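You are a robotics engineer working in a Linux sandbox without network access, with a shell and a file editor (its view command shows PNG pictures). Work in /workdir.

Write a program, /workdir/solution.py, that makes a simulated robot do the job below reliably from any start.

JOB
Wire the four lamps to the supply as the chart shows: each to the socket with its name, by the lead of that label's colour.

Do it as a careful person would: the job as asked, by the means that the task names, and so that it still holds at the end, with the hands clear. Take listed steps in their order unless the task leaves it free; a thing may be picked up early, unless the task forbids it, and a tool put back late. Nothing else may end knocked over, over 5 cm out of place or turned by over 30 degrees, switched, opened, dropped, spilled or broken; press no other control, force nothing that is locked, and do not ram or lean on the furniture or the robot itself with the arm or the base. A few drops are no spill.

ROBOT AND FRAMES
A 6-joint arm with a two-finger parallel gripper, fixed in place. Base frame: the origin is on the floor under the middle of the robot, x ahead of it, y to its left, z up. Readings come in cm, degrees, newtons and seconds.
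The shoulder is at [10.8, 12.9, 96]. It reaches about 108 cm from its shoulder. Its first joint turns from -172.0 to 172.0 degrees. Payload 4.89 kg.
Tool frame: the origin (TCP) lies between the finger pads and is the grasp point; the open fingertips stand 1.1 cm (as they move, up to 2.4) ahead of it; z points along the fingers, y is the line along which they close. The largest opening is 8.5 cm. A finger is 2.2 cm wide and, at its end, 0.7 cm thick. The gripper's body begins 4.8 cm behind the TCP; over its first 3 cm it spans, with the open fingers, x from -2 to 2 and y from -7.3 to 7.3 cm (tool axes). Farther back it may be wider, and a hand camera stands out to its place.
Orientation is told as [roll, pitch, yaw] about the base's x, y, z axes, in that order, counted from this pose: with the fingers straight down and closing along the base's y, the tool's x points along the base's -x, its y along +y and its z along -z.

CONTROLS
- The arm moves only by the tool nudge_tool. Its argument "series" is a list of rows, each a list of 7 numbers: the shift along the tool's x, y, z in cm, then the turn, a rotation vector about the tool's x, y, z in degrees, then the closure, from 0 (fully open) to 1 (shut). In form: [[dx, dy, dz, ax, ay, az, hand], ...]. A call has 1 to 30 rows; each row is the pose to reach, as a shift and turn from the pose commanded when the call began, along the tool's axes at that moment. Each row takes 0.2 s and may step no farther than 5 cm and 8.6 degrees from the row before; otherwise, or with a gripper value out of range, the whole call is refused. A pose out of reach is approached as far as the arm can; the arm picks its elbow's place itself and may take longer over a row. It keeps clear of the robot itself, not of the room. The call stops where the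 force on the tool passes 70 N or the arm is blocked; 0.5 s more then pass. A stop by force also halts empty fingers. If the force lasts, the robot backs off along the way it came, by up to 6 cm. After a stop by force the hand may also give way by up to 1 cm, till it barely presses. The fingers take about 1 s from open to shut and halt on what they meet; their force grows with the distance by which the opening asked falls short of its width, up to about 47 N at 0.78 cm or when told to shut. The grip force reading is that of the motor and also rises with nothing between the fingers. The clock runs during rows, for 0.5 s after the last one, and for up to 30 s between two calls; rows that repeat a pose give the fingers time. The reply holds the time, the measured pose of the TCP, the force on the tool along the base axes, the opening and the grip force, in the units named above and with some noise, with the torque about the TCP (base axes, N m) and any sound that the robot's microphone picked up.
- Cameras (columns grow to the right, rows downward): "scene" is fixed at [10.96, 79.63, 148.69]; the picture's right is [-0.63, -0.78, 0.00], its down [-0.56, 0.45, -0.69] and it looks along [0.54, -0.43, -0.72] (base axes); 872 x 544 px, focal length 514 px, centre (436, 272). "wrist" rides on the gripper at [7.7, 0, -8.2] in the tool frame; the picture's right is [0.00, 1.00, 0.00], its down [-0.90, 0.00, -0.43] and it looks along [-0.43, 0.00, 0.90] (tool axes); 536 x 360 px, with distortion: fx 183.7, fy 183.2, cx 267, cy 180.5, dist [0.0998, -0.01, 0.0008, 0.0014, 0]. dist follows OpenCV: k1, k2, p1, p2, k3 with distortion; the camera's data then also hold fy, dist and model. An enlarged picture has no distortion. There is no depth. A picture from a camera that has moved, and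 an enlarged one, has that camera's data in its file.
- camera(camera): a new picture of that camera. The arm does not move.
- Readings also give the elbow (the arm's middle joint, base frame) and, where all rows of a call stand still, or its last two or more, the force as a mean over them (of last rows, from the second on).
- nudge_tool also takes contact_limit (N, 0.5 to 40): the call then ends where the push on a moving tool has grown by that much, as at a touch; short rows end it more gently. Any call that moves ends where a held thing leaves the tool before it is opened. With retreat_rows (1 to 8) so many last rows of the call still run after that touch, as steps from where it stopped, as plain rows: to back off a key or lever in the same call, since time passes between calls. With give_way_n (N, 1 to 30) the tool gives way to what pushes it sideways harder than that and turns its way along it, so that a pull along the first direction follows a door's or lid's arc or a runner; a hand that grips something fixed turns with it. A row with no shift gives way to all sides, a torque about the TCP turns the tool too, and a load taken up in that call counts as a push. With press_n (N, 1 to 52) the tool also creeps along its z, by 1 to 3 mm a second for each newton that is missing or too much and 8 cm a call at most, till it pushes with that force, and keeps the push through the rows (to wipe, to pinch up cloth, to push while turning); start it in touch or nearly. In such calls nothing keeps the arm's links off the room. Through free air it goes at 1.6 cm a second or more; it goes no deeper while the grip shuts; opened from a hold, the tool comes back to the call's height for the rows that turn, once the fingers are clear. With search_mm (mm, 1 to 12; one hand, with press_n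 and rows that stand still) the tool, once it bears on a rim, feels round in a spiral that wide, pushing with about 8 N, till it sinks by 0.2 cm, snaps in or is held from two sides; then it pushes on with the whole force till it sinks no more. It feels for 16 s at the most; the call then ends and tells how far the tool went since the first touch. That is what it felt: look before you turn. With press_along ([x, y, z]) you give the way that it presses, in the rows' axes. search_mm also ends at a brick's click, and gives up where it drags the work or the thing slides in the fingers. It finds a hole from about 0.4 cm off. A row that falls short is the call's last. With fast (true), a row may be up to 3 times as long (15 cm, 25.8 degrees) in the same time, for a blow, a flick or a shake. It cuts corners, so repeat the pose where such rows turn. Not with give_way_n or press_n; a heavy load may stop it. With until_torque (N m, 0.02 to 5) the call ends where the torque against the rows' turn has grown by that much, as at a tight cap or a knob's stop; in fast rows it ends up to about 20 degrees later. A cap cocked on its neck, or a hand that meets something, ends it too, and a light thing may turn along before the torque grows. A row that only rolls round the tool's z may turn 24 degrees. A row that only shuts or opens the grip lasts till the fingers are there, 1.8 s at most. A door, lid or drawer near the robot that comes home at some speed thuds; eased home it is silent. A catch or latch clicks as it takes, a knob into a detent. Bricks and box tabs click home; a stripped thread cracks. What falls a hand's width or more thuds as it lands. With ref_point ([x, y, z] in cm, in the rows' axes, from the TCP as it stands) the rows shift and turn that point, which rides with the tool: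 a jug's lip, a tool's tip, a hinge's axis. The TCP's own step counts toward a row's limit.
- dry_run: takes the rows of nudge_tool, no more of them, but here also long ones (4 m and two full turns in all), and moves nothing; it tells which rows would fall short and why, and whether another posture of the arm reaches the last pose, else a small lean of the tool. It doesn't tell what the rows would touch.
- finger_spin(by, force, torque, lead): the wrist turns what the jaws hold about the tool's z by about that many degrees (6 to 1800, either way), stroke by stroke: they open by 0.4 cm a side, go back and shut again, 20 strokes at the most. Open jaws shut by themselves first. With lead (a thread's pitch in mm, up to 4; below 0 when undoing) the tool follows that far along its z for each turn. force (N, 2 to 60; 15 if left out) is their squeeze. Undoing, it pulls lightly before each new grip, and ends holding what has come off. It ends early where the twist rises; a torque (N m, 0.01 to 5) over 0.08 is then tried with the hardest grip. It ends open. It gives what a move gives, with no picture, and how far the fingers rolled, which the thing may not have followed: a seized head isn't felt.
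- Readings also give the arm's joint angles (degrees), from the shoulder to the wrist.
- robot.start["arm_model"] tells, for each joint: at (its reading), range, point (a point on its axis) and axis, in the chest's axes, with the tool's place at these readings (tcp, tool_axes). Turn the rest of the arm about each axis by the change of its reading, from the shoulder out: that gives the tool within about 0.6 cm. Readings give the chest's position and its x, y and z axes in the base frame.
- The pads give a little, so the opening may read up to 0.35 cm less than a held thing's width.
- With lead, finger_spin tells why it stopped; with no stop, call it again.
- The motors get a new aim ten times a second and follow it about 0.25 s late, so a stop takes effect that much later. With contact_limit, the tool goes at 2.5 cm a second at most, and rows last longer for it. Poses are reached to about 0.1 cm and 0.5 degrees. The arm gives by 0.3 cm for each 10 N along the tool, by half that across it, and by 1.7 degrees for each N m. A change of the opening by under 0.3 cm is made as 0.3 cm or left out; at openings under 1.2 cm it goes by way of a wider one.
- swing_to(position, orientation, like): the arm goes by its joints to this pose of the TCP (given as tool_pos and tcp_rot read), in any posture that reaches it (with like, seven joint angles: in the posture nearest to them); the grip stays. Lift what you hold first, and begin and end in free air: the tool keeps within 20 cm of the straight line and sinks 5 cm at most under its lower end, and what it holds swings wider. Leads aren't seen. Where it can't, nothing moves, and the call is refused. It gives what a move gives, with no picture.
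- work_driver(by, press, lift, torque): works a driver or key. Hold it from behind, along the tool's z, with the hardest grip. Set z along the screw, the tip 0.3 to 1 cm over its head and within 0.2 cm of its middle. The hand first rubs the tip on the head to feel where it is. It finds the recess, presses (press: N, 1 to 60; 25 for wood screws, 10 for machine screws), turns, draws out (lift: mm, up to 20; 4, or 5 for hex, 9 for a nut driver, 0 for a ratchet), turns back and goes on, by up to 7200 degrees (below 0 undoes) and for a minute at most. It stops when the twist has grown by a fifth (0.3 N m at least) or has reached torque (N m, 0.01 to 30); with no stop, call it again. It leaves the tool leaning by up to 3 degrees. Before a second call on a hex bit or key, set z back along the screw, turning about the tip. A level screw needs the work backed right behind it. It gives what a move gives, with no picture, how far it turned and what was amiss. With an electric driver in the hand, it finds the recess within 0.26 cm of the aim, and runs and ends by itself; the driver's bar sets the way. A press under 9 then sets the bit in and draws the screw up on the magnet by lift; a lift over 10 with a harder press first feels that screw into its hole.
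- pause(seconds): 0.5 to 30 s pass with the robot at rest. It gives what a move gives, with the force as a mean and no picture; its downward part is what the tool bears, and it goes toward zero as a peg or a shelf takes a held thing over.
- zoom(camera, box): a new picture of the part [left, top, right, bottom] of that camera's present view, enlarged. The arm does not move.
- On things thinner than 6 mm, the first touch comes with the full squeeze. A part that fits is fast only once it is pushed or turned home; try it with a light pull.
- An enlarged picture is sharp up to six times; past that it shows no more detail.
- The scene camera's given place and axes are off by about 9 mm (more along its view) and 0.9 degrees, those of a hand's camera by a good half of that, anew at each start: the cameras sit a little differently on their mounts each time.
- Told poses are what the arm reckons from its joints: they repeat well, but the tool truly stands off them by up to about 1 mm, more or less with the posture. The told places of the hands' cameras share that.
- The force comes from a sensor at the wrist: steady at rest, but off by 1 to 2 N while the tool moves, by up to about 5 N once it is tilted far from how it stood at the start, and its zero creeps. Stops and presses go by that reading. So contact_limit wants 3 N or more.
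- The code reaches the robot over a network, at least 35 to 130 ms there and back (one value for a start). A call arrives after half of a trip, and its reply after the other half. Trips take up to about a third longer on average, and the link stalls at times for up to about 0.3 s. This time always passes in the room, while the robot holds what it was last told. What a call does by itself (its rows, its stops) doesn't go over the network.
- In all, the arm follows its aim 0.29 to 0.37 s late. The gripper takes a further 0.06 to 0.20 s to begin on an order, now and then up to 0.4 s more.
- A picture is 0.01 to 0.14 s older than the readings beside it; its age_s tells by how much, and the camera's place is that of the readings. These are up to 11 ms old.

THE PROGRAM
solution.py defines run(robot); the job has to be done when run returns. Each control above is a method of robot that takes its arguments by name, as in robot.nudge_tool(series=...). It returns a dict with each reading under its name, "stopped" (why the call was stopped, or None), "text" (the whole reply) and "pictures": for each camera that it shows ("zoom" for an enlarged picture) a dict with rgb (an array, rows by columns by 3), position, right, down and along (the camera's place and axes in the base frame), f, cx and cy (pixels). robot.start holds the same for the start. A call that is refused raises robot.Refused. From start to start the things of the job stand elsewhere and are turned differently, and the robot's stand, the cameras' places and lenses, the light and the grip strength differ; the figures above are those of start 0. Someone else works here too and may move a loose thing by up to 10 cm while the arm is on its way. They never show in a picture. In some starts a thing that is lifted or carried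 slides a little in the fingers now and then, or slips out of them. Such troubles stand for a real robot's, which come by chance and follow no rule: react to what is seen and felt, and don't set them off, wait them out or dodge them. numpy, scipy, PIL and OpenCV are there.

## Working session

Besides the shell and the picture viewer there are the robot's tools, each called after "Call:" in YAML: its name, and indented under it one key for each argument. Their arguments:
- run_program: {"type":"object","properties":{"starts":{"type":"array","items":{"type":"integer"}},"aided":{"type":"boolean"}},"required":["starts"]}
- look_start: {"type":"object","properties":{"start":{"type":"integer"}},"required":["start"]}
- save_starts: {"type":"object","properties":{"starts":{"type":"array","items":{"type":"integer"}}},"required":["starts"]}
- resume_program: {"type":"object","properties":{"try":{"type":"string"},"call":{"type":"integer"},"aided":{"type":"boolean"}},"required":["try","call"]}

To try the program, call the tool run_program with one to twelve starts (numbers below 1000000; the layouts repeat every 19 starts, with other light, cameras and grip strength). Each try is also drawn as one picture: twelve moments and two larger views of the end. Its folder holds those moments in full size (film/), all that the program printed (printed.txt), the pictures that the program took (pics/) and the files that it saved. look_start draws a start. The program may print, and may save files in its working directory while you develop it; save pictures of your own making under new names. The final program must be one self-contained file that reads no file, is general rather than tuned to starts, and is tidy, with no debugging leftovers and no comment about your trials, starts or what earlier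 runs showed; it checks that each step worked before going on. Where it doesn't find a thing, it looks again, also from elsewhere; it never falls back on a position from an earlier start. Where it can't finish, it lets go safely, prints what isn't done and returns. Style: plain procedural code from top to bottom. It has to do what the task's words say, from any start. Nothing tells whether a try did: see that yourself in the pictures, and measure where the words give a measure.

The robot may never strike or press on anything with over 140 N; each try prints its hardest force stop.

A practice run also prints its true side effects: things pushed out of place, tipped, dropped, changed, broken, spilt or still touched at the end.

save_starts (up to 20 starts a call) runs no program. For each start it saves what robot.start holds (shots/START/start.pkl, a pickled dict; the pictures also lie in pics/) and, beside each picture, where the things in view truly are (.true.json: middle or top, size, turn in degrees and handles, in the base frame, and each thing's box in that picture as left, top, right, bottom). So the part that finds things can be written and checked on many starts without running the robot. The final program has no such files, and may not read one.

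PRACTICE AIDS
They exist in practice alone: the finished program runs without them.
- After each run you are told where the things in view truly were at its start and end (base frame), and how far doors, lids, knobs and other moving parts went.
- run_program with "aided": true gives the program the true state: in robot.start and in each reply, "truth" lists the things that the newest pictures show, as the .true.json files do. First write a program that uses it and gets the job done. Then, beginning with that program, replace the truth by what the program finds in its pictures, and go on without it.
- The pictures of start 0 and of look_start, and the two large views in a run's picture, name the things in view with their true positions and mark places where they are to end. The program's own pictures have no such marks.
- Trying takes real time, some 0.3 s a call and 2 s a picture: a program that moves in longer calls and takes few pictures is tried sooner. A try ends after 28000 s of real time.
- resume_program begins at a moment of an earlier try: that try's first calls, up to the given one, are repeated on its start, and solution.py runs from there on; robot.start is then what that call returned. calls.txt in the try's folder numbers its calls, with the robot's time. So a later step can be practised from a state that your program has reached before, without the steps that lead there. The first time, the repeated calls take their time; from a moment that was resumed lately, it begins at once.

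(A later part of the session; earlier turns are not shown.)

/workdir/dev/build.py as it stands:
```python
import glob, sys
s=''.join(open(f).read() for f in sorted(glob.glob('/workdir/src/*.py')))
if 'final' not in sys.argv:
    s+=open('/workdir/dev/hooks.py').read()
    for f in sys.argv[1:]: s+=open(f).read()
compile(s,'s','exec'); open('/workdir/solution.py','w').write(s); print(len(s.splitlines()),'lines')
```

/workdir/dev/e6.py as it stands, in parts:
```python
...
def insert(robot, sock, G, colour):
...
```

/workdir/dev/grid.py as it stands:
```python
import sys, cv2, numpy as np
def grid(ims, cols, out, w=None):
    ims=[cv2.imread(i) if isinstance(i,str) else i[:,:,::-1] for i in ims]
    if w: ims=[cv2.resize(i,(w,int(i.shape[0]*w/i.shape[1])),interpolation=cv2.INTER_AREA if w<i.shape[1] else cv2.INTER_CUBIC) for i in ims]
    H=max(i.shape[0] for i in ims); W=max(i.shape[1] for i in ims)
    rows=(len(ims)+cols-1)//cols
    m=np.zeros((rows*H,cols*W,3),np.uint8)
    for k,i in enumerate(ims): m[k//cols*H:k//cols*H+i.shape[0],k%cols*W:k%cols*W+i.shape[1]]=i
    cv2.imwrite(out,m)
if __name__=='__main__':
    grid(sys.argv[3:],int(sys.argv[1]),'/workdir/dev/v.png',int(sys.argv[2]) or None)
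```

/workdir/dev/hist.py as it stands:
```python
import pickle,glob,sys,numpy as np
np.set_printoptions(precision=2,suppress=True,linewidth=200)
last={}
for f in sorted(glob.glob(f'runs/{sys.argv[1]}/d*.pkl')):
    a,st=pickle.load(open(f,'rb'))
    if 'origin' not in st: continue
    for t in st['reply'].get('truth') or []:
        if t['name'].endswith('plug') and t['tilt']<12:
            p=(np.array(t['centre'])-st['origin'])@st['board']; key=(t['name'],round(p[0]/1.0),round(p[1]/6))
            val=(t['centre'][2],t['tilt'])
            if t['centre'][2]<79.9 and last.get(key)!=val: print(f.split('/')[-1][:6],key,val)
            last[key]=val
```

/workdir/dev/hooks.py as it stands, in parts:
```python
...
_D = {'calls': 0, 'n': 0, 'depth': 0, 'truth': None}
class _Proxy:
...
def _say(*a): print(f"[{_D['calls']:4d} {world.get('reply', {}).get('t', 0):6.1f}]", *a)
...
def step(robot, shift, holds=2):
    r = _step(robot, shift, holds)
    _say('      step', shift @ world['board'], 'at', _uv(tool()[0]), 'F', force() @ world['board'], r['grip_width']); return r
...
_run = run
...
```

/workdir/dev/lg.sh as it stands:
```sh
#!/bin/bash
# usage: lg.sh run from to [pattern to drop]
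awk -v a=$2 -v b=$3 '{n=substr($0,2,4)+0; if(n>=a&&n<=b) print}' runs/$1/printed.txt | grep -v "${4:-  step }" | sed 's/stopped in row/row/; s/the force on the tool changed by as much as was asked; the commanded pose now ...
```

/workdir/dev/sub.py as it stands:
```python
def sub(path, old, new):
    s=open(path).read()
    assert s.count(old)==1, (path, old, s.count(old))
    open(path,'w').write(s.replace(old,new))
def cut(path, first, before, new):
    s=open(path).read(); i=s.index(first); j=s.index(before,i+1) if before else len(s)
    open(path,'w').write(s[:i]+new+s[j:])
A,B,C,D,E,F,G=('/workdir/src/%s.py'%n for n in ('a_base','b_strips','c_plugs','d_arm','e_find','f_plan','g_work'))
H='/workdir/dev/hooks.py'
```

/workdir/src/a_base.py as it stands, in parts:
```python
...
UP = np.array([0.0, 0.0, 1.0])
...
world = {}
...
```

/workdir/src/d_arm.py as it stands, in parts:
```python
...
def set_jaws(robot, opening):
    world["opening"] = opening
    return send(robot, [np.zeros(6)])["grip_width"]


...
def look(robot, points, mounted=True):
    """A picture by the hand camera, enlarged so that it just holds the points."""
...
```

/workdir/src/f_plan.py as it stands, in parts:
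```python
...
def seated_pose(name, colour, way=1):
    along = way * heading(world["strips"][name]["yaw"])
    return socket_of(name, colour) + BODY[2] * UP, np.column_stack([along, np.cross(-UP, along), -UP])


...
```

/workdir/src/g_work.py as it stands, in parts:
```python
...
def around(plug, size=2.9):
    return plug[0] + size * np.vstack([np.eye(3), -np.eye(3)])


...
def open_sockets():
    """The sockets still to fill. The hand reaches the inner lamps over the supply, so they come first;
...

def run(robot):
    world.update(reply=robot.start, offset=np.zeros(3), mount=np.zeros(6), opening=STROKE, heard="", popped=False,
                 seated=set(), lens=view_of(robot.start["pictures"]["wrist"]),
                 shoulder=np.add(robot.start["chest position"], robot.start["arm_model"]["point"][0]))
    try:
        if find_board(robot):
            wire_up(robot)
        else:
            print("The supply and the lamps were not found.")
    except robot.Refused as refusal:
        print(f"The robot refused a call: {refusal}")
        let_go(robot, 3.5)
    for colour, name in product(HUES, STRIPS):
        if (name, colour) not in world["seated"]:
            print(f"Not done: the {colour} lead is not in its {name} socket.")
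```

```bash
cd /workdir && python3 - <<'EOF'
exec(open('/workdir/dev/sub.py').read())
sub(H,'''def run(robot):
    _run(_Proxy(robot))''','''def run(robot):
    _run(_Proxy(robot))
    print('.' * 1500 + '\\n' + 'END open: ' + str(open_sockets() if 'strips' in world else None))''')
EOF
cat > dev/sum.sh <<'EOF'
#!/bin/bash
for r in "$@"; do echo "== $r"; grep "connect ->\|press -> False\|  ! \|inspect\|resting_place\|choose_grasp\|take -> False\|plug_in -> None\|survey -> \[\]\|socket_seen -> None\|bring_over -> False\|Not done\|refused\|Traceback" runs/$r/printed.txt | sed 's/stopped in row/row/; s/the force on the tool changed by as much as was asked; the commanded pose now lies on the row.s line, as far along as the tool got/LIMIT/; s/choose_grasp -> //; s/held \[[^]]*\]//; s/gap 0.30//; s/connect -> =======/=/; s/nudge_tool //; s/ open [0-9.]*  */ /; s/ yaw -\?0.0//; s/resting_place -> /rest /; s/down -\?0 roll 0//; s/([0-9.]*s)//' | grep -v "None snap" | cut -c1-125 | awk '{sub(/ +[0-9.]+\]/,"]"); printf "%s", $0; if ($0 ~ /\] = |inspect|Not done/) printf "\n"; else printf " "}' | tr -s ' '; done
EOF
chmod +x dev/sum.sh; python3 dev/build.py
```

```text
1532 lines
```

Call:
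run_program:
  starts: [1,3,5,10,11,12]
  aided: true

```text
start 1: the program ran to its end; ended at 870 s after 448 calls; force stops 0; side effects: none; picture: runs/023_start1/film.png
truly, at the start (base frame, cm): blue test lead middle [34.6, 74.3, 74.3]; blue plug middle [22.5, 69.8, 74.7], turned -59.0 degrees; blue plug middle [25.0, 65.7, 74.7], turned -59.0 degrees; red test lead middle [44.5, 72.0, 74.3]; red plug middle [33.4, 65.5, 74.7], turned -49.0 degrees; red plug middle [36.5, 61.9, 74.7], turned -49.0 degrees; green test lead middle [75.4, 40.3, 74.3]; green plug middle [66.7, 30.3, 74.7], turned -15.0 degrees; green plug middle [71.4, 29.1, 74.7], turned -15.0 degrees; yellow test lead middle [80.3, 20.6, 74.3]; yellow plug middle [69.0, 14.4, 74.7], turned -51.0 degrees; yellow plug middle [72.1, 10.7, 74.7], turned -51.0 degrees
truly, at the end (base frame, cm): blue test lead middle [59.6, 49.1, 84.9]; blue plug middle [67.8, 43.9, 78.7], turned -44.0 degrees; blue plug middle [52.7, 41.4, 79.5], turned -45.0 degrees; red test lead middle [54.7, 57.3, 82.9]; red plug middle [44.2, 49.9, 79.6], turned -45.0 degrees; red plug middle [62.2, 49.5, 78.7], turned -44.0 degrees; green test lead middle [64.1, 47.0, 83.7]; green plug middle [56.5, 55.2, 78.7], turned -46.0 degrees; green plug middle [56.9, 37.1, 79.5], turned -44.0 degrees; yellow test lead middle [54.0, 56.8, 82.9]; yellow plug middle [48.4, 45.6, 79.5], turned -44.0 degrees; yellow plug middle [50.9, 60.8, 78.7], turned 134.0 degrees
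  865.0] come_clear -> at [ 16.17 -10.52  30.03] 
[ 439  865.0] connect -> ======= lamp blue True (4.2s)
[ 441  866.8]     fit 441 moved [-0.04  0.07  0.03] 0.8deg [0.86 0.67 0.38]  | err [0.05 0.21 0.2 ] tilt 1
[ 442  866.8]     fit 442 moved [-0.03 -0.02  0.09] 0.9deg [0.96 0.67 1.  ]  | err [0.04 0.1  0.25] tilt 0
[ 443  866.8]     fit 443 moved [-0.06  0.02  0.08] 1.1deg [0.96 0.5  1.  ]  | err [-0.04  0.15  0.24] tilt 1
[ 444  866.8]     fit 444 moved [-0.02 -0.02  0.11] 0.6deg [0.89 0.5  0.62]  | err [-0.02  0.09  0.27] tilt 0
[ 445  866.8]     fit 445 moved [-0.03  0.02  0.04] 0.2deg [1. 0. 1.]  | err [0.   0.11 0.22] tilt 1
[ 446  866.8]     fit 446 moved [-0.04  0.01  0.06] 0.4deg [1. 0. 1.]  | err [-0.02  0.17  0.24] tilt 1
[ 447  866.8]     fit 447 moved [ 0.04 -0.01  0.22] 1.1deg [1. 0. 1.]  | err [0.09 0.05 0.29] tilt 2
[ 448  866.8]     fit 448 moved [-0.02 -0.01  0.11] 0.2deg [1. 0. 1.]  | err [0.02 0.13 0.29] tilt 1
[ 448  866.8] inspect -> open [] (2.2s)
......................................................................................................................................................................................................................................................................................................................................................................................................................................................................................................................................................................................................................................................................................................................................................................................................................................................................................................................................................................................................................................................................................................................................................................................................................................................................................................................................................................................................................................................................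......................................................................................
END open: []

start 3: the program ran to its end; ended at 745 s after 381 calls; force stops 0; side effects: none; picture: runs/023_start3/film.png
truly, at the start (base frame, cm): blue test lead middle [47.1, 73.5, 74.3]; blue plug middle [38.1, 64.2, 74.7], turned -33.0 degrees; blue plug middle [42.2, 61.6, 74.7], turned -33.0 degrees; red test lead middle [46.0, 59.3, 74.3]; red plug middle [35.6, 51.4, 74.7], turned -35.0 degrees; red plug middle [39.5, 48.7, 74.7], turned -35.0 degrees; green test lead middle [80.5, 28.9, 74.3]; green plug middle [72.3, 19.0, 74.7], turned -29.0 degrees; green plug middle [76.5, 16.7, 74.7], turned -29.0 degrees; yellow test lead middle [100.3, 18.0, 74.3]; yellow plug middle [87.6, 16.1, 74.7], turned -71.0 degrees; yellow plug middle [89.1, 11.6, 74.7], turned -71.0 degrees
truly, at the end (base frame, cm): blue test lead middle [66.9, 41.7, 85.5]; blue plug middle [75.0, 36.8, 78.7], turned -45.0 degrees; blue plug middle [59.8, 34.3, 79.5], turned -45.0 degrees; red test lead middle [61.9, 50.3, 83.1]; red plug middle [51.3, 42.8, 79.5], turned -46.0 degrees; red plug middle [69.3, 42.5, 78.7], turned -45.0 degrees; green test lead middle [71.4, 40.5, 83.4]; green plug middle [63.6, 48.1, 78.7], turned -46.0 degrees; green plug middle [64.0, 30.1, 79.5], turned -45.0 degrees; yellow test lead middle [62.7, 46.1, 84.8]; yellow plug middle [55.5, 38.6, 79.5], turned -46.0 degrees; yellow plug middle [58.0, 53.7, 78.7], turned -45.0 degrees
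> at [ 15.99 -10.43  30.07] 
[ 372  740.7] connect -> ======= lamp blue True (5.7s)
[ 374  742.5]     fit 374 moved [ 0.04  0.01 -0.  ] 0.4deg [0.93 0.17 0.38]  | err [-0.07  0.01  0.02] tilt 0
[ 375  742.5]     fit 375 moved [ 0.03 -0.01  0.02] 0.7deg [0.93 0.   1.  ]  | err [-0.03  0.11  0.05] tilt 0
[ 376  742.5]     fit 376 moved [-0.01  0.01  0.02] 0.5deg [0.7 0.5 1. ]  | err [-0.06  0.03  0.04] tilt 1
[ 377  742.5]     fit 377 moved [ 0.02  0.01 -0.  ] 0.6deg [0.82 0.17 0.62]  | err [-0.12  0.15  0.02] tilt 1
[ 378  742.5]     fit 378 moved [ 0.04 -0.01 -0.02] 0.7deg [1. 0. 1.]  | err [-0.12  0.01  0.1 ] tilt 1
[ 379  742.5]     fit 379 moved [-0.01  0.    0.05] 0.5deg [0.77 1.   1.  ]  | err [-0.1   0.01  0.17] tilt 1
[ 380  742.5]     fit 380 moved [ 0.07 -0.05  0.11] 0.9deg [1. 0. 1.]  | err [-0.07  0.    0.23] tilt 1
[ 381  742.5]     fit 381 moved [ 0.01 -0.04  0.03] 0.7deg [1.  0.5 1. ]  | err [-0.07 -0.    0.15] tilt 0
[ 381  742.5] inspect -> open [] (2.0s)
......................................................................................................................................................................................................................................................................................................................................................................................................................................................................................................................................................................................................................................................................................................................................................................................................................................................................................................................................................................................................................................................................................................................................................................................................................................................................................................................................................................................................................................................................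......................................................................................
END open: []

start 5: the program ran to its end; ended at 1138 s after 648 calls; force stops 0; side effects: none; picture: runs/023_start5/film.png
truly, at the start (base frame, cm): blue test lead middle [44.8, 73.7, 74.4]; blue plug middle [32.0, 73.7, 74.7], turned -80.0 degrees; blue plug middle [32.8, 69.0, 74.7], turned -80.0 degrees; red test lead middle [49.9, 73.1, 74.3]; red plug middle [38.9, 66.7, 74.8], turned -48.0 degrees; red plug middle [42.0, 62.9, 74.7], turned -53.0 degrees; green test lead middle [83.4, 39.7, 74.5]; green plug middle [71.6, 34.3, 74.7], turned -53.0 degrees; green plug middle [74.3, 30.9, 74.8], turned -59.0 degrees; yellow test lead middle [82.6, 34.3, 74.5]; yellow plug middle [78.9, 22.3, 74.7], turned -6.0 degrees; yellow plug middle [83.7, 21.2, 74.7], turned -6.0 degrees
truly, at the end (base frame, cm): blue test lead middle [57.6, 50.0, 83.3]; blue plug middle [71.4, 47.4, 78.7], turned 135.0 degrees; blue plug middle [56.2, 44.9, 79.5], turned -44.0 degrees; red test lead middle [56.0, 60.2, 81.2]; red plug middle [47.8, 53.3, 79.7], turned -45.0 degrees; red plug middle [65.7, 53.1, 78.8], turned -44.0 degrees; green test lead middle [61.9, 47.0, 82.7]; green plug middle [60.1, 58.7, 78.7], turned -47.0 degrees; green plug middle [60.4, 40.7, 79.5], turned -45.0 degrees; yellow test lead middle [58.2, 52.5, 83.6]; yellow plug middle [52.0, 49.1, 79.5], turned -45.0 degrees; yellow plug middle [54.5, 64.2, 78.8], turned -45.0 degrees
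 at [16.05 -9.64 29.97] 
[ 639 1133.7] connect -> ======= lamp blue True (17.4s)
[ 641 1135.5]     fit 641 moved [0.   0.06 0.03] 0.4deg [1.  0.5 1. ]  | err [-0.05 -0.08  0.09] tilt 0
[ 642 1135.5]     fit 642 moved [0.03 0.02 0.08] 1.3deg [0.85 0.83 0.62]  | err [-0.04 -0.06  0.15] tilt 1
[ 643 1135.5]     fit 643 moved [-0.08  0.03  0.15] 1.4deg [0.67 0.83 0.5 ]  | err [-0.07 -0.08  0.12] tilt 2
[ 644 1135.5]     fit 644 moved [0.06 0.05 0.14] 1.5deg [0.86 0.5  0.5 ]  | err [-0.16  0.07  0.1 ] tilt 3
[ 645 1135.5]     fit 645 moved [ 0.    0.02 -0.02] 1.5deg [1.   0.25 1.  ]  | err [-0.11 -0.07  0.07] tilt 1
[ 646 1135.5]     fit 646 moved [-0.1   0.06  0.04] 1.7deg [0.96 0.   1.  ]  | err [-0.16 -0.05  0.12] tilt 2
[ 647 1135.5]     fit 647 moved [0.08 0.06 0.11] 1.9deg [0.92 1.   0.5 ]  | err [-0.16  0.01 -0.01] tilt 3
[ 648 1135.5]     fit 648 moved [ 0.02 -0.    0.12] 0.3deg [0.85 0.   0.43]  | err [-0.15 -0.07  0.21] tilt 1
[ 648 1135.5] inspect -> open [] (2.0s)
......................................................................................................................................................................................................................................................................................................................................................................................................................................................................................................................................................................................................................................................................................................................................................................................................................................................................................................................................................................................................................................................................................................................................................................................................................................................................................................................................................................................................................................................................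......................................................................................
END open: []

start 10: the program ran to its end; ended at 1542 s after 1055 calls; force stops 0; side effects: none; picture: runs/023_start10/film.png
truly, at the start (base frame, cm): blue test lead middle [44.1, 76.4, 74.4]; blue plug middle [30.9, 77.7, 74.7], turned -84.0 degrees; blue plug middle [32.1, 73.1, 74.7], turned -87.0 degrees; red test lead middle [44.2, 70.2, 74.5]; red plug middle [38.0, 58.8, 74.7], turned -19.0 degrees; red plug middle [42.7, 57.5, 74.7], turned -18.0 degrees; green test lead middle [86.4, 31.4, 74.4]; green plug middle [73.4, 30.4, 74.7], turned -80.0 degrees; green plug middle [75.0, 26.0, 74.7], turned -73.0 degrees; yellow test lead middle [93.7, 25.8, 74.4]; yellow plug middle [83.6, 18.1, 74.7], turned -45.0 degrees; yellow plug middle [87.0, 14.8, 74.7], turned -42.0 degrees
truly, at the end (base frame, cm): blue test lead middle [46.0, 62.7, 76.2]; blue plug middle [38.7, 72.0, 74.7], turned 30.0 degrees; blue plug middle [36.5, 71.1, 74.7], turned 56.0 degrees; red test lead middle [56.8, 53.8, 81.4]; red plug middle [47.8, 46.3, 79.5], turned -45.0 degrees; red plug middle [65.7, 46.0, 78.7], turned -44.0 degrees; green test lead middle [66.9, 43.8, 84.8]; green plug middle [60.1, 51.6, 78.7], turned -47.0 degrees; green plug middle [60.4, 33.6, 79.5], turned -44.0 degrees; yellow test lead middle [58.6, 45.0, 85.0]; yellow plug middle [52.0, 42.1, 79.5], turned -47.0 degrees; yellow plug middle [54.5, 57.2, 78.7], turned -45.0 degrees
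45 1532.3] plug_in -> None (2.4s)
[1048 1537.8] survey -> [] 
[1048 1537.8] connect -> ======= lamp blue False (31.8s)
[1050 1540.0]     fit 1050 moved [-0.   -0.01 -0.  ] 0.8deg [0.93 0.67 1.  ]  | err [-0.2   0.02  0.07] tilt 0
[1051 1540.0]     fit 1051 moved [-0.01  0.02 -0.01] 0.9deg [1.   0.17 1.  ]  | err [-0.13  0.02  0.07] tilt 1
[1052 1540.0]     fit 1052 moved [ 0.02 -0.02  0.04] 0.8deg [1.  0.5 1. ]  | err [-0.25  0.04  0.11] tilt 1
[1053 1540.0]     fit 1053 moved [-0.05 -0.02  0.  ] 0.8deg [1. 0. 1.]  | err [-0.22 -0.02  0.11] tilt 1
[1054 1540.0]     fit 1054 moved [ 0.04 -0.04  0.09] 0.5deg [1. 0. 1.]  | err [-0.24 -0.04  0.2 ] tilt 1
[1055 1540.0]     fit 1055 moved [ 0.02 -0.03  0.03] 1.1deg [1.   0.25 1.  ]  | err [-0.2  -0.06  0.13] tilt 1
[1055 1540.0] inspect -> open [('supply', 'blue'), ('lamp', 'blue')] (1.5s)
Not done: the blue lead is not in its supply socket.
Not done: the blue lead is not in its lamp socket.
..........................................................................................................................................................................................................................................................................................................................................................................................................................................................................................................................................................................................................................................................................................................................................................................................................................................................................................................................................................................................................................................................................................................................................................................................................................................................................................................................................................................................................................................................................................................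..................................................
END open: [('supply', 'blue'), ('lamp', 'blue')]

start 11: the program ran to its end; ended at 883 s after 446 calls; force stops 0; side effects: none; picture: runs/023_start11/film.png
truly, at the start (base frame, cm): blue test lead middle [43.2, 68.1, 74.3]; blue plug middle [34.2, 59.0, 74.7], turned -34.0 degrees; blue plug middle [38.1, 56.3, 74.7], turned -34.0 degrees; red test lead middle [55.8, 56.4, 74.3]; red plug middle [44.2, 53.2, 74.7], turned -78.0 degrees; red plug middle [45.2, 48.5, 74.7], turned -78.0 degrees; green test lead middle [80.7, 14.9, 74.3]; green plug middle [68.2, 11.8, 74.7], turned -65.0 degrees; green plug middle [70.2, 7.5, 74.7], turned -65.0 degrees; yellow test lead middle [94.3, 25.2, 74.3]; yellow plug middle [90.1, 13.0, 74.7], turned -8.0 degrees; yellow plug middle [94.9, 12.3, 74.7], turned -8.0 degrees
truly, at the end (base frame, cm): blue test lead middle [66.9, 34.9, 84.6]; blue plug middle [75.0, 29.7, 78.7], turned -45.0 degrees; blue plug middle [59.8, 27.2, 79.5], turned -45.0 degrees; red test lead middle [58.3, 42.7, 81.9]; red plug middle [51.3, 35.7, 79.6], turned -46.0 degrees; red plug middle [69.2, 35.4, 78.8], turned -45.0 degrees; green test lead middle [71.4, 33.3, 83.6]; green plug middle [63.7, 41.0, 78.7], turned -46.0 degrees; green plug middle [64.0, 23.0, 79.5], turned -44.0 degrees; yellow test lead middle [63.1, 38.2, 84.3]; yellow plug middle [55.5, 31.5, 79.5], turned -45.0 degrees; yellow plug middle [58.0, 46.6, 78.7], turned -46.0 degrees
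lear -> at [ 16.02 -10.37  30.04] 
[ 437  878.4] connect -> ======= lamp blue True (4.3s)
[ 439  880.1]     fit 439 moved [-0.01  0.04  0.02] 0.2deg [0.93 0.33 0.38]  | err [-0.11 -0.04  0.08] tilt 0
[ 440  880.1]     fit 440 moved [ 0.01 -0.01  0.07] 0.9deg [0.85 0.67 1.  ]  | err [-0.12 -0.04  0.13] tilt 0
[ 441  880.1]     fit 441 moved [-0.13  0.02  0.15] 2.0deg [0.74 0.67 1.  ]  | err [-0.11  0.04  0.11] tilt 3
[ 442  880.1]     fit 442 moved [ 0.02 -0.    0.06] 0.9deg [1.   0.33 1.  ]  | err [-0.12  0.06  0.12] tilt 1
[ 443  880.1]     fit 443 moved [-0.    0.01  0.04] 0.1deg [1. 0. 1.]  | err [-0.16 -0.01  0.12] tilt 0
[ 444  880.1]     fit 444 moved [-0.05 -0.03  0.13] 0.9deg [1. 0. 1.]  | err [-0.15 -0.07  0.21] tilt 1
[ 445  880.1]     fit 445 moved [ 0.02 -0.04  0.12] 0.7deg [1. 0. 1.]  | err [-0.12 -0.03  0.09] tilt 1
[ 446  880.1]     fit 446 moved [ 0.01 -0.03  0.16] 0.5deg [1. 0. 1.]  | err [-0.07 -0.03  0.23] tilt 1
[ 446  880.1] inspect -> open [] (2.1s)
......................................................................................................................................................................................................................................................................................................................................................................................................................................................................................................................................................................................................................................................................................................................................................................................................................................................................................................................................................................................................................................................................................................................................................................................................................................................................................................................................................................................................................................................................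......................................................................................
END open: []

start 12: the program ran to its end; ended at 815 s after 416 calls; force stops 0; side effects: none; picture: runs/023_start12/film.png
truly, at the start (base frame, cm): blue test lead middle [35.2, 82.1, 74.3]; blue plug middle [24.2, 75.5, 74.7], turned -48.0 degrees; blue plug middle [27.4, 71.9, 74.7], turned -48.0 degrees; red test lead middle [42.5, 59.1, 74.4]; red plug middle [38.5, 50.0, 74.7], turned -47.0 degrees; red plug middle [41.8, 46.5, 74.7], turned -47.0 degrees; green test lead middle [74.3, 36.3, 74.3]; green plug middle [63.6, 28.7, 74.7], turned -36.0 degrees; green plug middle [67.4, 25.9, 74.7], turned -36.0 degrees; yellow test lead middle [84.3, 24.7, 74.3]; yellow plug middle [72.2, 20.2, 74.7], turned -59.0 degrees; yellow plug middle [74.7, 16.1, 74.7], turned -59.0 degrees
truly, at the end (base frame, cm): blue test lead middle [59.8, 46.6, 81.9]; blue plug middle [71.4, 47.4, 78.7], turned -45.0 degrees; blue plug middle [56.2, 44.9, 79.5], turned -44.0 degrees; red test lead middle [54.6, 59.5, 80.1]; red plug middle [47.7, 53.4, 79.5], turned -46.0 degrees; red plug middle [65.7, 53.1, 78.7], turned -44.0 degrees; green test lead middle [67.6, 50.8, 83.7]; green plug middle [59.9, 58.7, 78.9], turned -45.0 degrees; green plug middle [60.5, 40.7, 79.5], turned -44.0 degrees; yellow test lead middle [59.1, 57.1, 84.9]; yellow plug middle [51.9, 49.2, 79.5], turned -45.0 degrees; yellow plug middle [54.4, 64.3, 78.7], turned -45.0 degrees
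r -> at [ 15.93 -11.    30.01] 
[ 407  810.0] connect -> ======= lamp blue True (3.6s)
[ 409  811.9]     fit 409 moved [ 0.06  0.01 -0.01] 0.4deg [0.86 0.17 0.5 ]  | err [ 0.14 -0.07  0.07] tilt 2
[ 410  811.9]     fit 410 moved [-0.14 -0.01  0.16] 1.8deg [0.78 0.   0.25]  | err [0.07 0.03 0.04] tilt 5
[ 411  811.9]     fit 411 moved [-0.06  0.01  0.02] 1.5deg [0.96 0.33 1.  ]  | err [ 0.08 -0.08  0.11] tilt 2
[ 412  811.9]     fit 412 moved [ 0.    0.01 -0.02] 1.0deg [0.89 0.5  1.  ]  | err [ 0.06 -0.04  0.07] tilt 2
[ 413  811.9]     fit 413 moved [ 0.01 -0.01 -0.01] 0.4deg [1. 0. 1.]  | err [ 0.1  -0.09  0.16] tilt 0
[ 414  811.9]     fit 414 moved [-0.02 -0.05  0.1 ] 0.9deg [1. 0. 1.]  | err [ 0.05 -0.19  0.27] tilt 1
[ 415  811.9]     fit 415 moved [ 0.04 -0.04  0.02] 0.5deg [1. 0. 1.]  | err [ 0.14 -0.14  0.19] tilt 1
[ 416  811.9]     fit 416 moved [-0.03 -0.03  0.02] 0.5deg [0.85 0.   1.  ]  | err [ 0.14 -0.11  0.19] tilt 1
[ 416  811.9] inspect -> open [] (2.1s)
......................................................................................................................................................................................................................................................................................................................................................................................................................................................................................................................................................................................................................................................................................................................................................................................................................................................................................................................................................................................................................................................................................................................................................................................................................................................................................................................................................................................................................................................................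......................................................................................
END open: []
```

```bash
cd /workdir && python3 - <<'EOF'
exec(open('/workdir/dev/sub.py').read())
sub(H,"""    print('.' * 1500 + '\\n' + 'END open: '""","""    print('\\n' * 1900 + 'END open: '""")
EOF
dev/sum.sh 023_start1 023_start3 023_start5 023_start11 023_start12 | cut -c1-900
```

```text
== 023_start1
[ 22] fit False cost 0.0 w 1.8 a 10.0 [ 28] rest [-22.5 -5. 0.71] head 0 [ 39] fit True cost 0.0 w 1.8 a 60.0 [ 64] press -> False 0.96 [ 88] = lamp red True 
[ 97] fit False cost 0.0 w 1.8 a 10.0 [ 103] rest [25.5 -7. 0.71] head 30 [ 114] fit True cost 0.1 w 1.8 a 60.0 [ 146] = lamp green True 
[ 155] fit True cost 0.0 w 1.8 a 60.0 [ 185] = supply red True 
[ 194] fit True cost 0.5 w 1.8 a 54.0 [ 227] = supply green True 
[ 236] fit True cost 0.0 w 1.8 a 60.0 [ 267] = supply yellow True 
[ 276] fit True cost 0.5 w 1.8 a 54.0 [ 298] press -> False 0.99 [ 302] rest [-36. -9. 0.74] head -45 [ 313] fit True cost 0.0 w 1.8 a 60.0 [ 344] = lamp yellow True 
[ 353] fit True cost 0.5 w 1.8 a 54.0 [ 385] = supply blue True 
[ 394] fit True cost 0.4 w 1.8 a 60.0 [ 424] press -> False 0.12 [ 439] = lamp blue True 
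[ 448] inspect -> open [] 
== 023_start3
[ 22] fit True cost 0.0 w 1.8 a 60.0 [ 54] = lamp red True 
[ 63] fit True cost 0.5 w 1.8 a 54.0 [ 96] = lamp green True 
[ 105] fit True cost 0.5 w 1.8 a 54.0 [ 135] = supply red True 
[ 144] fit True cost 1.4 w 1.8 a 54.0 [ 175] = supply green True 
[ 184] fit False cost 0.0 w 1.8 a 10.0 [ 190] rest [16.5 -7. 0.71] head -45 [ 201] fit True cost 0.0 w 1.8 a 60.0 [ 231] = supply yellow True 
[ 240] fit True cost 1.7 w 1.8 a 54.0 [ 273] = lamp yellow True 
[ 282] fit False cost 0.0 w 1.8 a 10.0 [ 288] rest [-31.5 -5. 0.72] head 0 [ 299] fit True cost 0.0 w 1.8 a 60.0 [ 331] = supply blue True 
[ 340] fit True cost 0.7 w 1.8 a 54.0 [ 372] = lamp blue True 
[ 381] inspect -> open [] 
== 023_start5
[ 22] fit False cost 0.0 w 1.8 a 10.0 [ 28] rest [-24. -9. 0.73] head -15 [ 39] fit True cost 0.0 w 1.8 a 60.0 [ 69] = lamp red True 
[ 78] fit False cost 0.0 w 1.8 a 10.0 [ 84] rest [19.5 -9. 0.7] head -15 [ 95] fit True cost 0.0 w 1.8 a 60.0 [ 127] = lamp green True 
[ 136] fit False cost 2.9 w 1.4 a 10.0 [ 139] ! row 8: LIMIT None F [0.4, 0.7, 0.3] w 3.16 at [-26.71 -1.14 3.21] [ 139] take -> False width 3.16 [ 148] fit False cost 3.8 w 1.4 a 10.0 [ 151] ! row 9: LIMIT None F [0.5, 0.5, 0.1] w 3.2 at [-26.7 -1.32 3.1 ] [ 154] rest [-25.5 -5. 0.7] head -30 [ 156] ! row 5: LIMIT None F [1.0, 0.9, -0.8] w 1.8 at [-25.19 -4.41 3.14] [ 165] fit True cost 0.0 w 1.8 a 60.0 [ 194] = supply red True 
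[ 203] fit True cost 0.0 w 1.8 a 60.0 [ 233] = supply green True 
[ 236] survey -> [] [ 239] survey -> [] [ 248] fit True cost 0.5 w 1.8 a 54.0 [ 251] ! row 7: LIMIT None F [0.3, -0.2, 2.4] w 3.48 at [24.77 3.37 3.88] [ 251] take -> False width 3.48 [ 260] fit True cost 1.7 w 1.8 a 54.0 [ 263] ! row 8: LIMIT None F [-0.2, -0.9, 4.3] w 3.48 at [24.54 3.07 3.8 ] [ 263] take -> False width 3.48 [ 272] fit True cost 1.7 w 1.8 a 54.0 [ 294] press -> False 1.00 [ 310] press -> False 0.99 [ 338] = supply yellow True 
[ 347] fit True cost 0.6 w 1.8 a 54.0 [ 380] = lamp yellow True 
[ 389] fit True cost 2.9 w 1.8 a 54.0 [ 421] press -> False -0.29 [ 431] press -> False -0.62 [ 435] rest [-3. -9. 0.7] head -120 [ 446] fit True cost 2.4 w 1.4 a 54.0 [ 448] take -> False width 2.96 [ 457] fit True cost 2.6 w 1.8 a 60.0 [ 463] rest [ 7.5 -9. 0.7] head -105 [ 465] ! row 5: LIMIT None F [-1.2, 0.8, -2.1] w 2.24 at [ 9.09 -9.32 2.71] [ 474] fit True cost 2.4 w 1.8 a 60.0 [ 496] press -> False 0.93 [ 510] press -> False 0.92 [ 525] press -> False 0.92 [ 553] = supply blue True 
[ 562] fit True cost 0.0 w 1.8 a 60.0 [ 571] ! row 3: the held thing left the tool; the commanded pose is now the measured one None F [-0.6, 1.8, -3.1] w [ 571] bring_over -> False at [-22.9 1.92 10.59] [ 583] plug_in -> None [ 592] plug_in -> None [ 601] plug_in -> None [ 607] fit True cost 0.0 w 1.8 a 60.0 [ 639] = lamp blue True 
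[ 648] inspect -> open [] 
== 023_start11
[ 22] fit False cost 0.0 w 1.8 a 10.0 [ 28] rest [-27. -5. 0.72] head -30 [ 37] fit True cost 0.0 w 1.8 a 60.0 [ 67] = lamp red True 
[ 76] fit True cost 0.0 w 1.8 a 60.0 [ 106] = lamp green True 
[ 115] fit True cost 2.1 w 1.8 a 54.0 [ 145] = supply red True 
[ 154] fit True cost 2.1 w 1.8 a 54.0 [ 162] ! row 1: the held thing left the tool; the commanded pose is now the measured one None F [2.0, 1.5, 2.3] w 0. [ 162] bring_over -> False at [20.92 -3.61 6.49] [ 174] fit True cost 3.8 w 1.8 a 54.0 [ 207] = supply green True 
[ 216] fit False cost 0.0 w 1.8 a 10.0 [ 222] rest [33. -9. 0.74] head 15 [ 233] fit True cost 2.6 w 1.4 a 60.0 [ 235] take -> False width 2.94 [ 244] fit True cost 1.0 w 1.8 a 48.0 [ 276] = supply yellow True 
[ 285] fit False cost 0.0 w 1.8 a 10.0 [ 291] rest [28.5 -1. 0.73] head 60 [ 302] fit True cost 0.0 w 1.8 a 60.0 [ 323] press -> False 1.00 [ 348] ! row 4: LIMIT None F [0.7, 1.2, -1.9] w 3.14 at [-14.38 -2.63 11.93] [ 349] ! row 1: LIMIT None F [1.4, 1.0, -1.3] w 3.14 at [-14.46 -3.05 11.99] [ 352] = lamp yellow True 
[ 361] fit True cost 1.7 w 1.8 a 54.0 [ 393] = supply blue True 
[ 402] fit True cost 0.0 w 1.8 a 60.0 [ 437] = lamp blue True 
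[ 446] inspect -> open [] 
== 023_start12
[ 22] fit False cost 0.0 w 1.8 a 10.0 [ 28] rest [-30. -7. 0.72] head -60 [ 39] fit True cost 0.0 w 1.8 a 60.0 [ 69] = lamp red True 
[ 78] fit True cost 1.2 w 1.8 a 60.0 [ 111] = lamp green True 
[ 120] fit False cost 0.0 w 1.8 a 10.0 [ 126] rest [-28.5 -1. 0.7] head -45 [ 137] fit True cost 0.5 w 1.8 a 54.0 [ 168] = supply red True 
[ 177] fit True cost 2.4 w 1.8 a 54.0 [ 211] = supply green True 
[ 220] fit False cost 0.0 w 1.8 a 10.0 [ 226] rest [19.5 -9. 0.73] head -45 [ 237] fit True cost 0.0 w 1.8 a 60.0 [ 268] = supply yellow True 
[ 277] fit True cost 0.5 w 1.8 a 54.0 [ 307] ! row 4: LIMIT None F [1.6, -0.1, 0.0] w 3.18 at [-14.38 -2.75 11.99] [ 310] = lamp yellow True 
[ 319] fit False cost 0.0 w 1.8 a 10.0 [ 325] rest [-19.5 -9. 0.71] head 30 [ 336] fit True cost 0.0 w 1.8 a 60.0 [ 366] = supply blue True 
[ 375] fit True cost 0.5 w 1.8 a 54.0 [ 407] = lamp blue True 
[ 416] inspect -> open [] 
```

```bash
cd /workdir && dev/sum.sh 023_start10 | cut -c1-1100
```

```text
== 023_start10
[ 23] fit False cost 0.0 w 1.8 a 10.0 [ 29] rest [-21. -5. 0.73] head 15 [ 40] fit True cost 0.0 w 1.8 a 60.0 [ 71] = lamp red True 
[ 80] fit False cost 0.1 w 1.8 a 10.0 [ 86] rest [21. -7. 0.7] head -15 [ 88] ! row 5: LIMIT None F [-0.5, 0.4, -0.5] w 1.8 at [21.21 -6.57 2.92] [ 97] fit True cost 0.0 w 1.8 a 60.0 [ 130] = lamp green True 
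[ 139] fit True cost 0.5 w 1.8 a 54.0 [ 170] = supply red True 
[ 179] fit True cost 0.1 w 1.8 a 60.0 [ 212] = supply green True 
[ 221] fit True cost 1.0 w 1.8 a 54.0 [ 258] = supply yellow True 
[ 267] fit False cost 0.0 w 1.8 a 10.0 [ 273] rest [28.5 3. 0.74] head 60 [ 284] fit True cost 0.5 w 1.8 a 54.0 [ 316] = lamp yellow True 
[ 325] plug_in -> None [ 331] plug_in -> None [ 337] plug_in -> None [ 346] plug_in -> None [ 355] plug_in -> None [ 364] plug_in -> None [ 373] plug_in -> None [ 379] plug_in -> None [ 382] survey -> [] [ 391] plug_in -> None [ 397] plug_in -> None [ 406] plug_in -> None [ 412] plug_in -> None [ 418] plug_in -> None [ 421] survey -> [] [ 430] plug_in -> None [ 436] plug_in -> None [ 436] = supply blue False 
[ 445] plug_in -> None [ 451] plug_in -> None [ 457] plug_in -> None [ 466] plug_in -> None [ 472] plug_in -> None [ 478] plug_in -> None [ 481] survey -> [] [ 490] plug_in -> None [ 499] plug_in -> None [ 505] plug_in -> None [ 511] plug_in -> None [ 514] survey -> [] [ 523] plug_in -> None [ 532] plug_in -> None [ 538] plug_in -> None [ 544] plug_in -> None [ 550] plug_in -> None [ 553] survey -> [] [ 562] plug_in -> None [ 568] plug_in -> None [ 568] = supply blue False 
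[ 577] plug_in -> None [ 583] plug_in -> None [ 589] plug_in -> None [ 598] plug_in -> None [ 604] plug_in -> None [ 613] plug_in -> None [ 622] plug_in -> None [ 628] plug_in -> None [ 637] plug_in -> None [ 643] plug_in -> None [ 652] plug_in -> None [ 661] plug_in -> None [ 667] plug_in -> None [ 676] plug_in -> None [ 682] plug_in -> None [ 688] plug_in -> None [ 694] plug_in -> None [ 697] survey -> [] [ 706] plug_in -> None [ 712] plug_in -> None [ 712] = lamp blue False 
[ 721] plug_in -> None [ 727] plug_in -> None [ 733] plug_in -> None [ 742] plug_in -> None [ 748] plug_in -> None [ 751] survey -> [] [ 760] plug_in -> None [ 766] plug_in -> None [ 775] plug_in -> None [ 781] plug_in -> None [ 787] plug_in -> None [ 796] plug_in -> None [ 805] plug_in -> None [ 814] plug_in -> None [ 817] survey -> [] [ 826] plug_in -> None [ 826] = lamp blue False 
[ 835] plug_in -> None [ 841] plug_in -> None [ 847] plug_in -> None [ 856] plug_in -> None [ 865] plug_in -> None [ 868] survey -> [] [ 877] plug_in -> None [ 880] survey -> [] [ 889] plug_in -> None [ 895] plug_in -> None [ 904] plug_in -> None [ 910] plug_in -> None [ 916] plug_in -> None [ 925] plug_in -> None [ 934] plug_in -> None [ 940] plug_in -> None [ 940] = supply blue False 
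[ 949] plug_in -> None [ 955] plug_in -> None [ 964] plug_in -> None [ 973] plug_in -> None [ 982] plug_in -> None [ 991] plug_in -> None [ 997] plug_in -> None [1003] plug_in -> None [1009] plug_in -> None [1012] survey -> [] [1021] plug_in -> None [1030] plug_in -> None [1036] plug_in -> None [1045] plug_in -> None [1048] survey -> [] [1048] = lamp blue False 
[1055] inspect -> open [('supply', 'blue'), ('lamp', 'blue')] 
Not done: the blue lead is not in its supply socket.
Not done: the blue lead is not in its lamp socket.
```

```bash
cd /workdir && python3 dev/hist.py 023_start12 | grep "green plug', -4" | tr '\n' ' '; echo; python3 dev/hist.py 023_start5 | grep "red plug', -9" | tr '\n' ' '; echo; python3 dev/hist.py 023_start5 | grep "yellow plug', -12" | tr '\n' ' '; echo;  python3 dev/hist.py 023_start11 | grep "red plug', -9" | tr '\n' ' '; cat > dev/pics.py <<'EOF'
import sys,glob
sys.path.insert(0,'/workdir/dev')
from grid import grid
import cv2
def pic(run,call):
    fs=sorted(glob.glob(f'runs/{run}/pics/*_zoom.png'),key=lambda f:int(f.split('/')[-1].split('_')[0]))
    z=[int(l.split()[0]) for l in open(f'runs/{run}/calls.txt') if l.split()[-1]=='zoom']
    k=min(range(len(z)),key=lambda i:abs(z[i]-call)); im=cv2.imread(fs[k])[:,:,::-1].copy()
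    cv2.putText(im,f'{run[4:]}:{z[k]}',(6,24),0,0.8,(255,255,0),2); return im
if __name__=='__main__':
    run=None; ims=[]
    for s in sys.argv[3:]:
        if ':' in s: run,s=s.split(':')
        ims.append(pic(run,int(s)))
    grid(ims,int(sys.argv[1]),'dev/v.png',int(sys.argv[2]))
EOF
python3 dev/pics.py 3 620 023_start12:402 410 023_start5:634 647 023_start10:319 321 
```

```text
d0120_ ('green plug', -4, 2) (78.8, 3) d0148_ ('green plug', -4, 2) (78.9, 3) d0168_ ('green plug', -4, 2) (78.8, 3) d0177_ ('green plug', -4, 2) (78.9, 3) d0293_ ('green plug', -4, 2) (78.9, 4) d0310_ ('green plug', -4, 2) (78.9, 3) d0319_ ('green plug', -4, 2) (78.9, 4) d0375_ ('green plug', -4, 2) (78.9, 5) 
d0203_ ('red plug', -9, 0) (79.7, 1) d0389_ ('red plug', -9, 0) (79.6, 4) d0400_ ('red plug', -9, 0) (79.7, 3) d0484_ ('red plug', -9, 0) (79.7, 1) d0553_ ('red plug', -9, 0) (79.6, 4) d0562_ ('red plug', -9, 0) (79.7, 1) d0618_ ('red plug', -9, 0) (79.6, 3) d0623_ ('red plug', -9, 0) (79.7, 3) d0639_ ('red plug', -9, 0) (79.7, 1) d0641_ ('red plug', -9, 0) (79.7, 3) 
d0389_ ('yellow plug', -12, 2) (78.8, 2) d0400_ ('yellow plug', -12, 2) (78.8, 3) d0553_ ('yellow plug', -12, 2) (78.8, 2) d0562_ ('yellow plug', -12, 2) (78.8, 3) 
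d0154_ ('red plug', -9, 0) (79.5, 0) d0313_ ('red plug', -9, 0) (79.5, 1) d0352_ ('red plug', -9, 0) (79.5, 0) d0361_ ('red plug', -9, 0) (79.6, 3) d0372_ ('red plug', -9, 0) (79.6, 2) d0393_ ('red plug', -9, 0) (79.6, 3) d0402_ ('red plug', -9, 0) (79.6, 2) d0406_ ('red plug', -9, 0) (79.6, 1) d0437_ ('red plug', -9, 0) (79.6, 2) d0439_ ('red plug', -9, 0) (79.6, 1) 
```

View /workdir/dev/v.png

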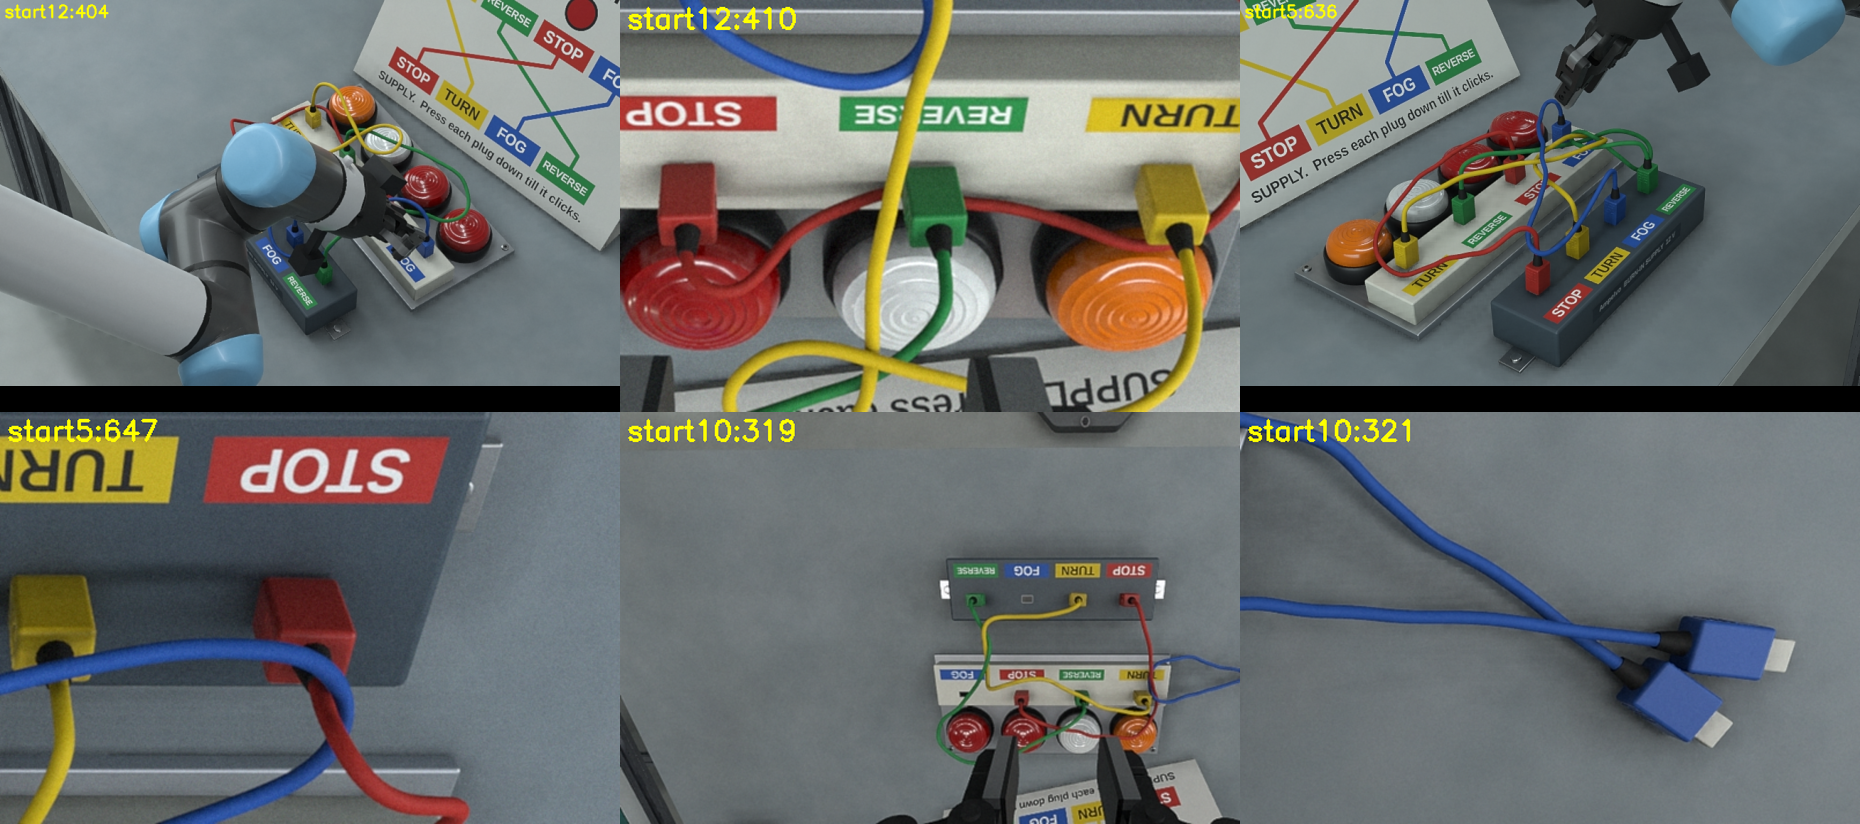

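```bash
cd /workdir && dev/lg.sh 023_start12 97 111 "zzz" | cut -c1-140; dev/lg.sh 023_start5 181 194 zzz | cut -c1-140; dev/lg.sh 023_start5 366 380 zzz | cut -c1-140
```

```text
[  97  182.0]       step [0. 0. 0.] at [-3.97 10.83  7.75] F [-1.05 -0.6   0.99] 1.78
[  98  183.3]       step [ 0.    0.   -0.63] at [-3.98 10.81  7.25] F [-0.77 -1.47  2.94] 1.78
[  99  184.6]       step [ 0.   -0.01 -0.3 ] at [-3.98 10.83  7.11] F [-0.55 -1.72  6.5 ] 1.78
[ 100  185.9]       step [ 0.01 -0.01 -0.3 ] at [-3.99 10.79  6.97] F [-0.41 -1.58  9.47] 1.78
[ 101  187.3]       step [ 0.01 -0.01 -0.3 ] at [-3.99 10.81  6.86] F [-0.68 -2.63 12.9 ] 1.78
[ 102  188.6]       step [ 0.   -0.02 -0.3 ] at [-3.98 10.77  6.63] F [-0.78 -3.69 16.76] 1.78
[ 103  189.9]       step [ 0.   -0.04 -0.45] at [-3.98 10.76  6.58] F [-1.07 -4.88 21.61] 1.78
[ 104  189.9]   ! nudge_tool None snap F [-2.9, -2.8, 27.2] w 1.78 at [-4.01 10.57  6.53]
[ 104  191.3]       step [-0.   -0.05 -0.45] at [-3.98 10.72  6.4 ] F [-0.09 -4.23 27.61] 1.78
[ 105  192.4]       step [-0.01  0.01  1.35] at [-3.97 10.79  6.45] F [-0.42 -0.42  4.  ] 1.78
[ 105  192.4] press -> True 0.08 
[ 111  207.2] come_clear -> at [-4.13  9.1  30.04] 
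[ 111  207.2] connect -> ======= lamp green True (3.3s)
[ 111  207.2] connect ======= supply red
[ 181  319.1]       step [0.   0.   0.68] at [-10.55  -1.64   8.7 ] F [ 0.35 -0.35  0.4 ] 1.8
[ 181  319.1] take_aim -> [-0.51  0.06  2.26] a 61.0 yaw 0.4 gap 0.37 tip [0.61 0.07 4.27] (1.3s)
[ 182  320.6] line_up -> err [ 0.02 -0.01  0.08] 0.6 
[ 183  321.7]       step [0. 0. 0.] at [-8.95 -1.68  8.67] F [-0.04 -0.58  0.34] 1.8
[ 184  323.0]       step [ 0.    0.   -0.68] at [-8.97 -1.63  8.04] F [0.2  0.76 2.44] 1.8
[ 185  324.3]       step [ 0.    0.02 -0.3 ] at [-8.95 -1.63  7.83] F [ 0.41 -0.31  5.3 ] 1.8
[ 186  325.6]       step [ 0.01  0.   -0.3 ] at [-8.98 -1.63  7.71] F [ 0.32 -1.08  8.91] 1.8
[ 187  325.6]   ! nudge_tool None snap F [-0.2, -0.5, 9.6] w 1.8 at [-8.94 -1.58  7.38]
[ 187  326.9]       step [ 0.   -0.01 -0.3 ] at [-8.97 -1.64  7.4 ] F [ 0.23 -0.71 10.44] 1.8
[ 188  328.0]       step [-0.01  0.01  0.28] at [-8.97 -1.63  7.4 ] F [0.35 1.34 2.  ] 1.8
[ 188  328.0] press -> True 0.18 
[ 194  344.8] come_clear -> at [ -8.97 -10.01  30.  ] 
[ 194  344.8] connect -> ======= supply red True (12.0s)
[ 194  344.8] connect ======= supply green
[ 366  648.9]       step [0. 0. 0.] at [-12.02  10.56   7.77] F [ 0.25 -0.91  0.57] 1.8
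[ 367  650.2]       step [ 0.    0.   -0.68] at [-12.02  10.59   7.19] F [0.18 0.21 3.35] 1.8
[ 368  651.5]       step [-0.    0.01 -0.3 ] at [-12.02  10.59   7.08] F [ 0.52 -1.43  6.89] 1.8
[ 369  652.8]       step [ 0.   -0.01 -0.3 ] at [-12.02  10.6    6.92] F [ 0.33 -2.23 10.17] 1.8
[ 370  654.1]       step [ 0.   -0.02 -0.3 ] at [-12.02  10.58   6.82] F [ 0.31 -3.14 13.69] 1.8
[ 371  655.4]       step [ 0.   -0.03 -0.3 ] at [-12.    10.56   6.71] F [ 0.49 -2.4  16.73] 1.8
[ 372  656.7]       step [ 0.   -0.02 -0.45] at [-11.97  10.56   6.47] F [ 0.99 -0.21 20.92] 1.8
[ 373  656.7]   ! nudge_tool None snap F [-0.2, -1.5, 26.4] w 1.8 at [-11.97  10.56   6.4 ]
[ 373  658.0]       step [ 0.01  0.01 -0.45] at [-11.97  10.52   6.41] F [ 0.9  -1.18 26.11] 1.8
[ 374  659.1]       step [0.01 0.   1.39] at [-11.97  10.62   6.44] F [0.42 0.57 4.4 ] 1.8
[ 374  659.1] press -> True 0.12 
[ 380  681.7] come_clear -> at [-16.08 -10.95  30.08] 
[ 380  681.7] connect -> ======= lamp yellow True (5.4s)
[ 380  681.7] connect ======= supply blue
```

```bash
cd /workdir && cat > dev/mk.py <<'EOF'
# usage: mk.py state.pkl body.py  -> builds an experiment that starts from that state
import pickle,sys,subprocess
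st=pickle.load(open(sys.argv[1],'rb'))[1]; st.pop('reply')
head='''

def run(robot):
    robot = _Proxy(robot)
    world.update(_pk.loads(%r))
    world['lens']['rgb'] = np.zeros((360, 536, 3)); world['reply'] = robot.start
'''%pickle.dumps(st)
open('/tmp/exp.py','w').write(head+''.join('    '+l for l in open(sys.argv[2])))
subprocess.run(['python3','/workdir/dev/build.py','/tmp/exp.py'])
EOF
cat > /tmp/b.py <<'EOF'
def tell():
    look(robot, around(seated_pose('supply', 'red')))
    _say([(t['centre'], t['tilt'], t['foot_top_z']) for t in _D['truth'] if t['name'] == 'red plug' and t['centre'][2] > 79.2])
tell()
for k in range(6):
    step(robot, -0.3 * UP); tell()
step(robot, 2.1 * UP, 1); tell()
set_jaws(robot, 3.2); tell()
EOF
ls runs/023_start5/d018*; python3 dev/mk.py runs/023_start5/d0180_socket_seen.pkl /tmp/b.py
```

```text
runs/023_start5/d0180_pose_in_hand.pkl
runs/023_start5/d0180_socket_seen.pkl
1546 lines
```

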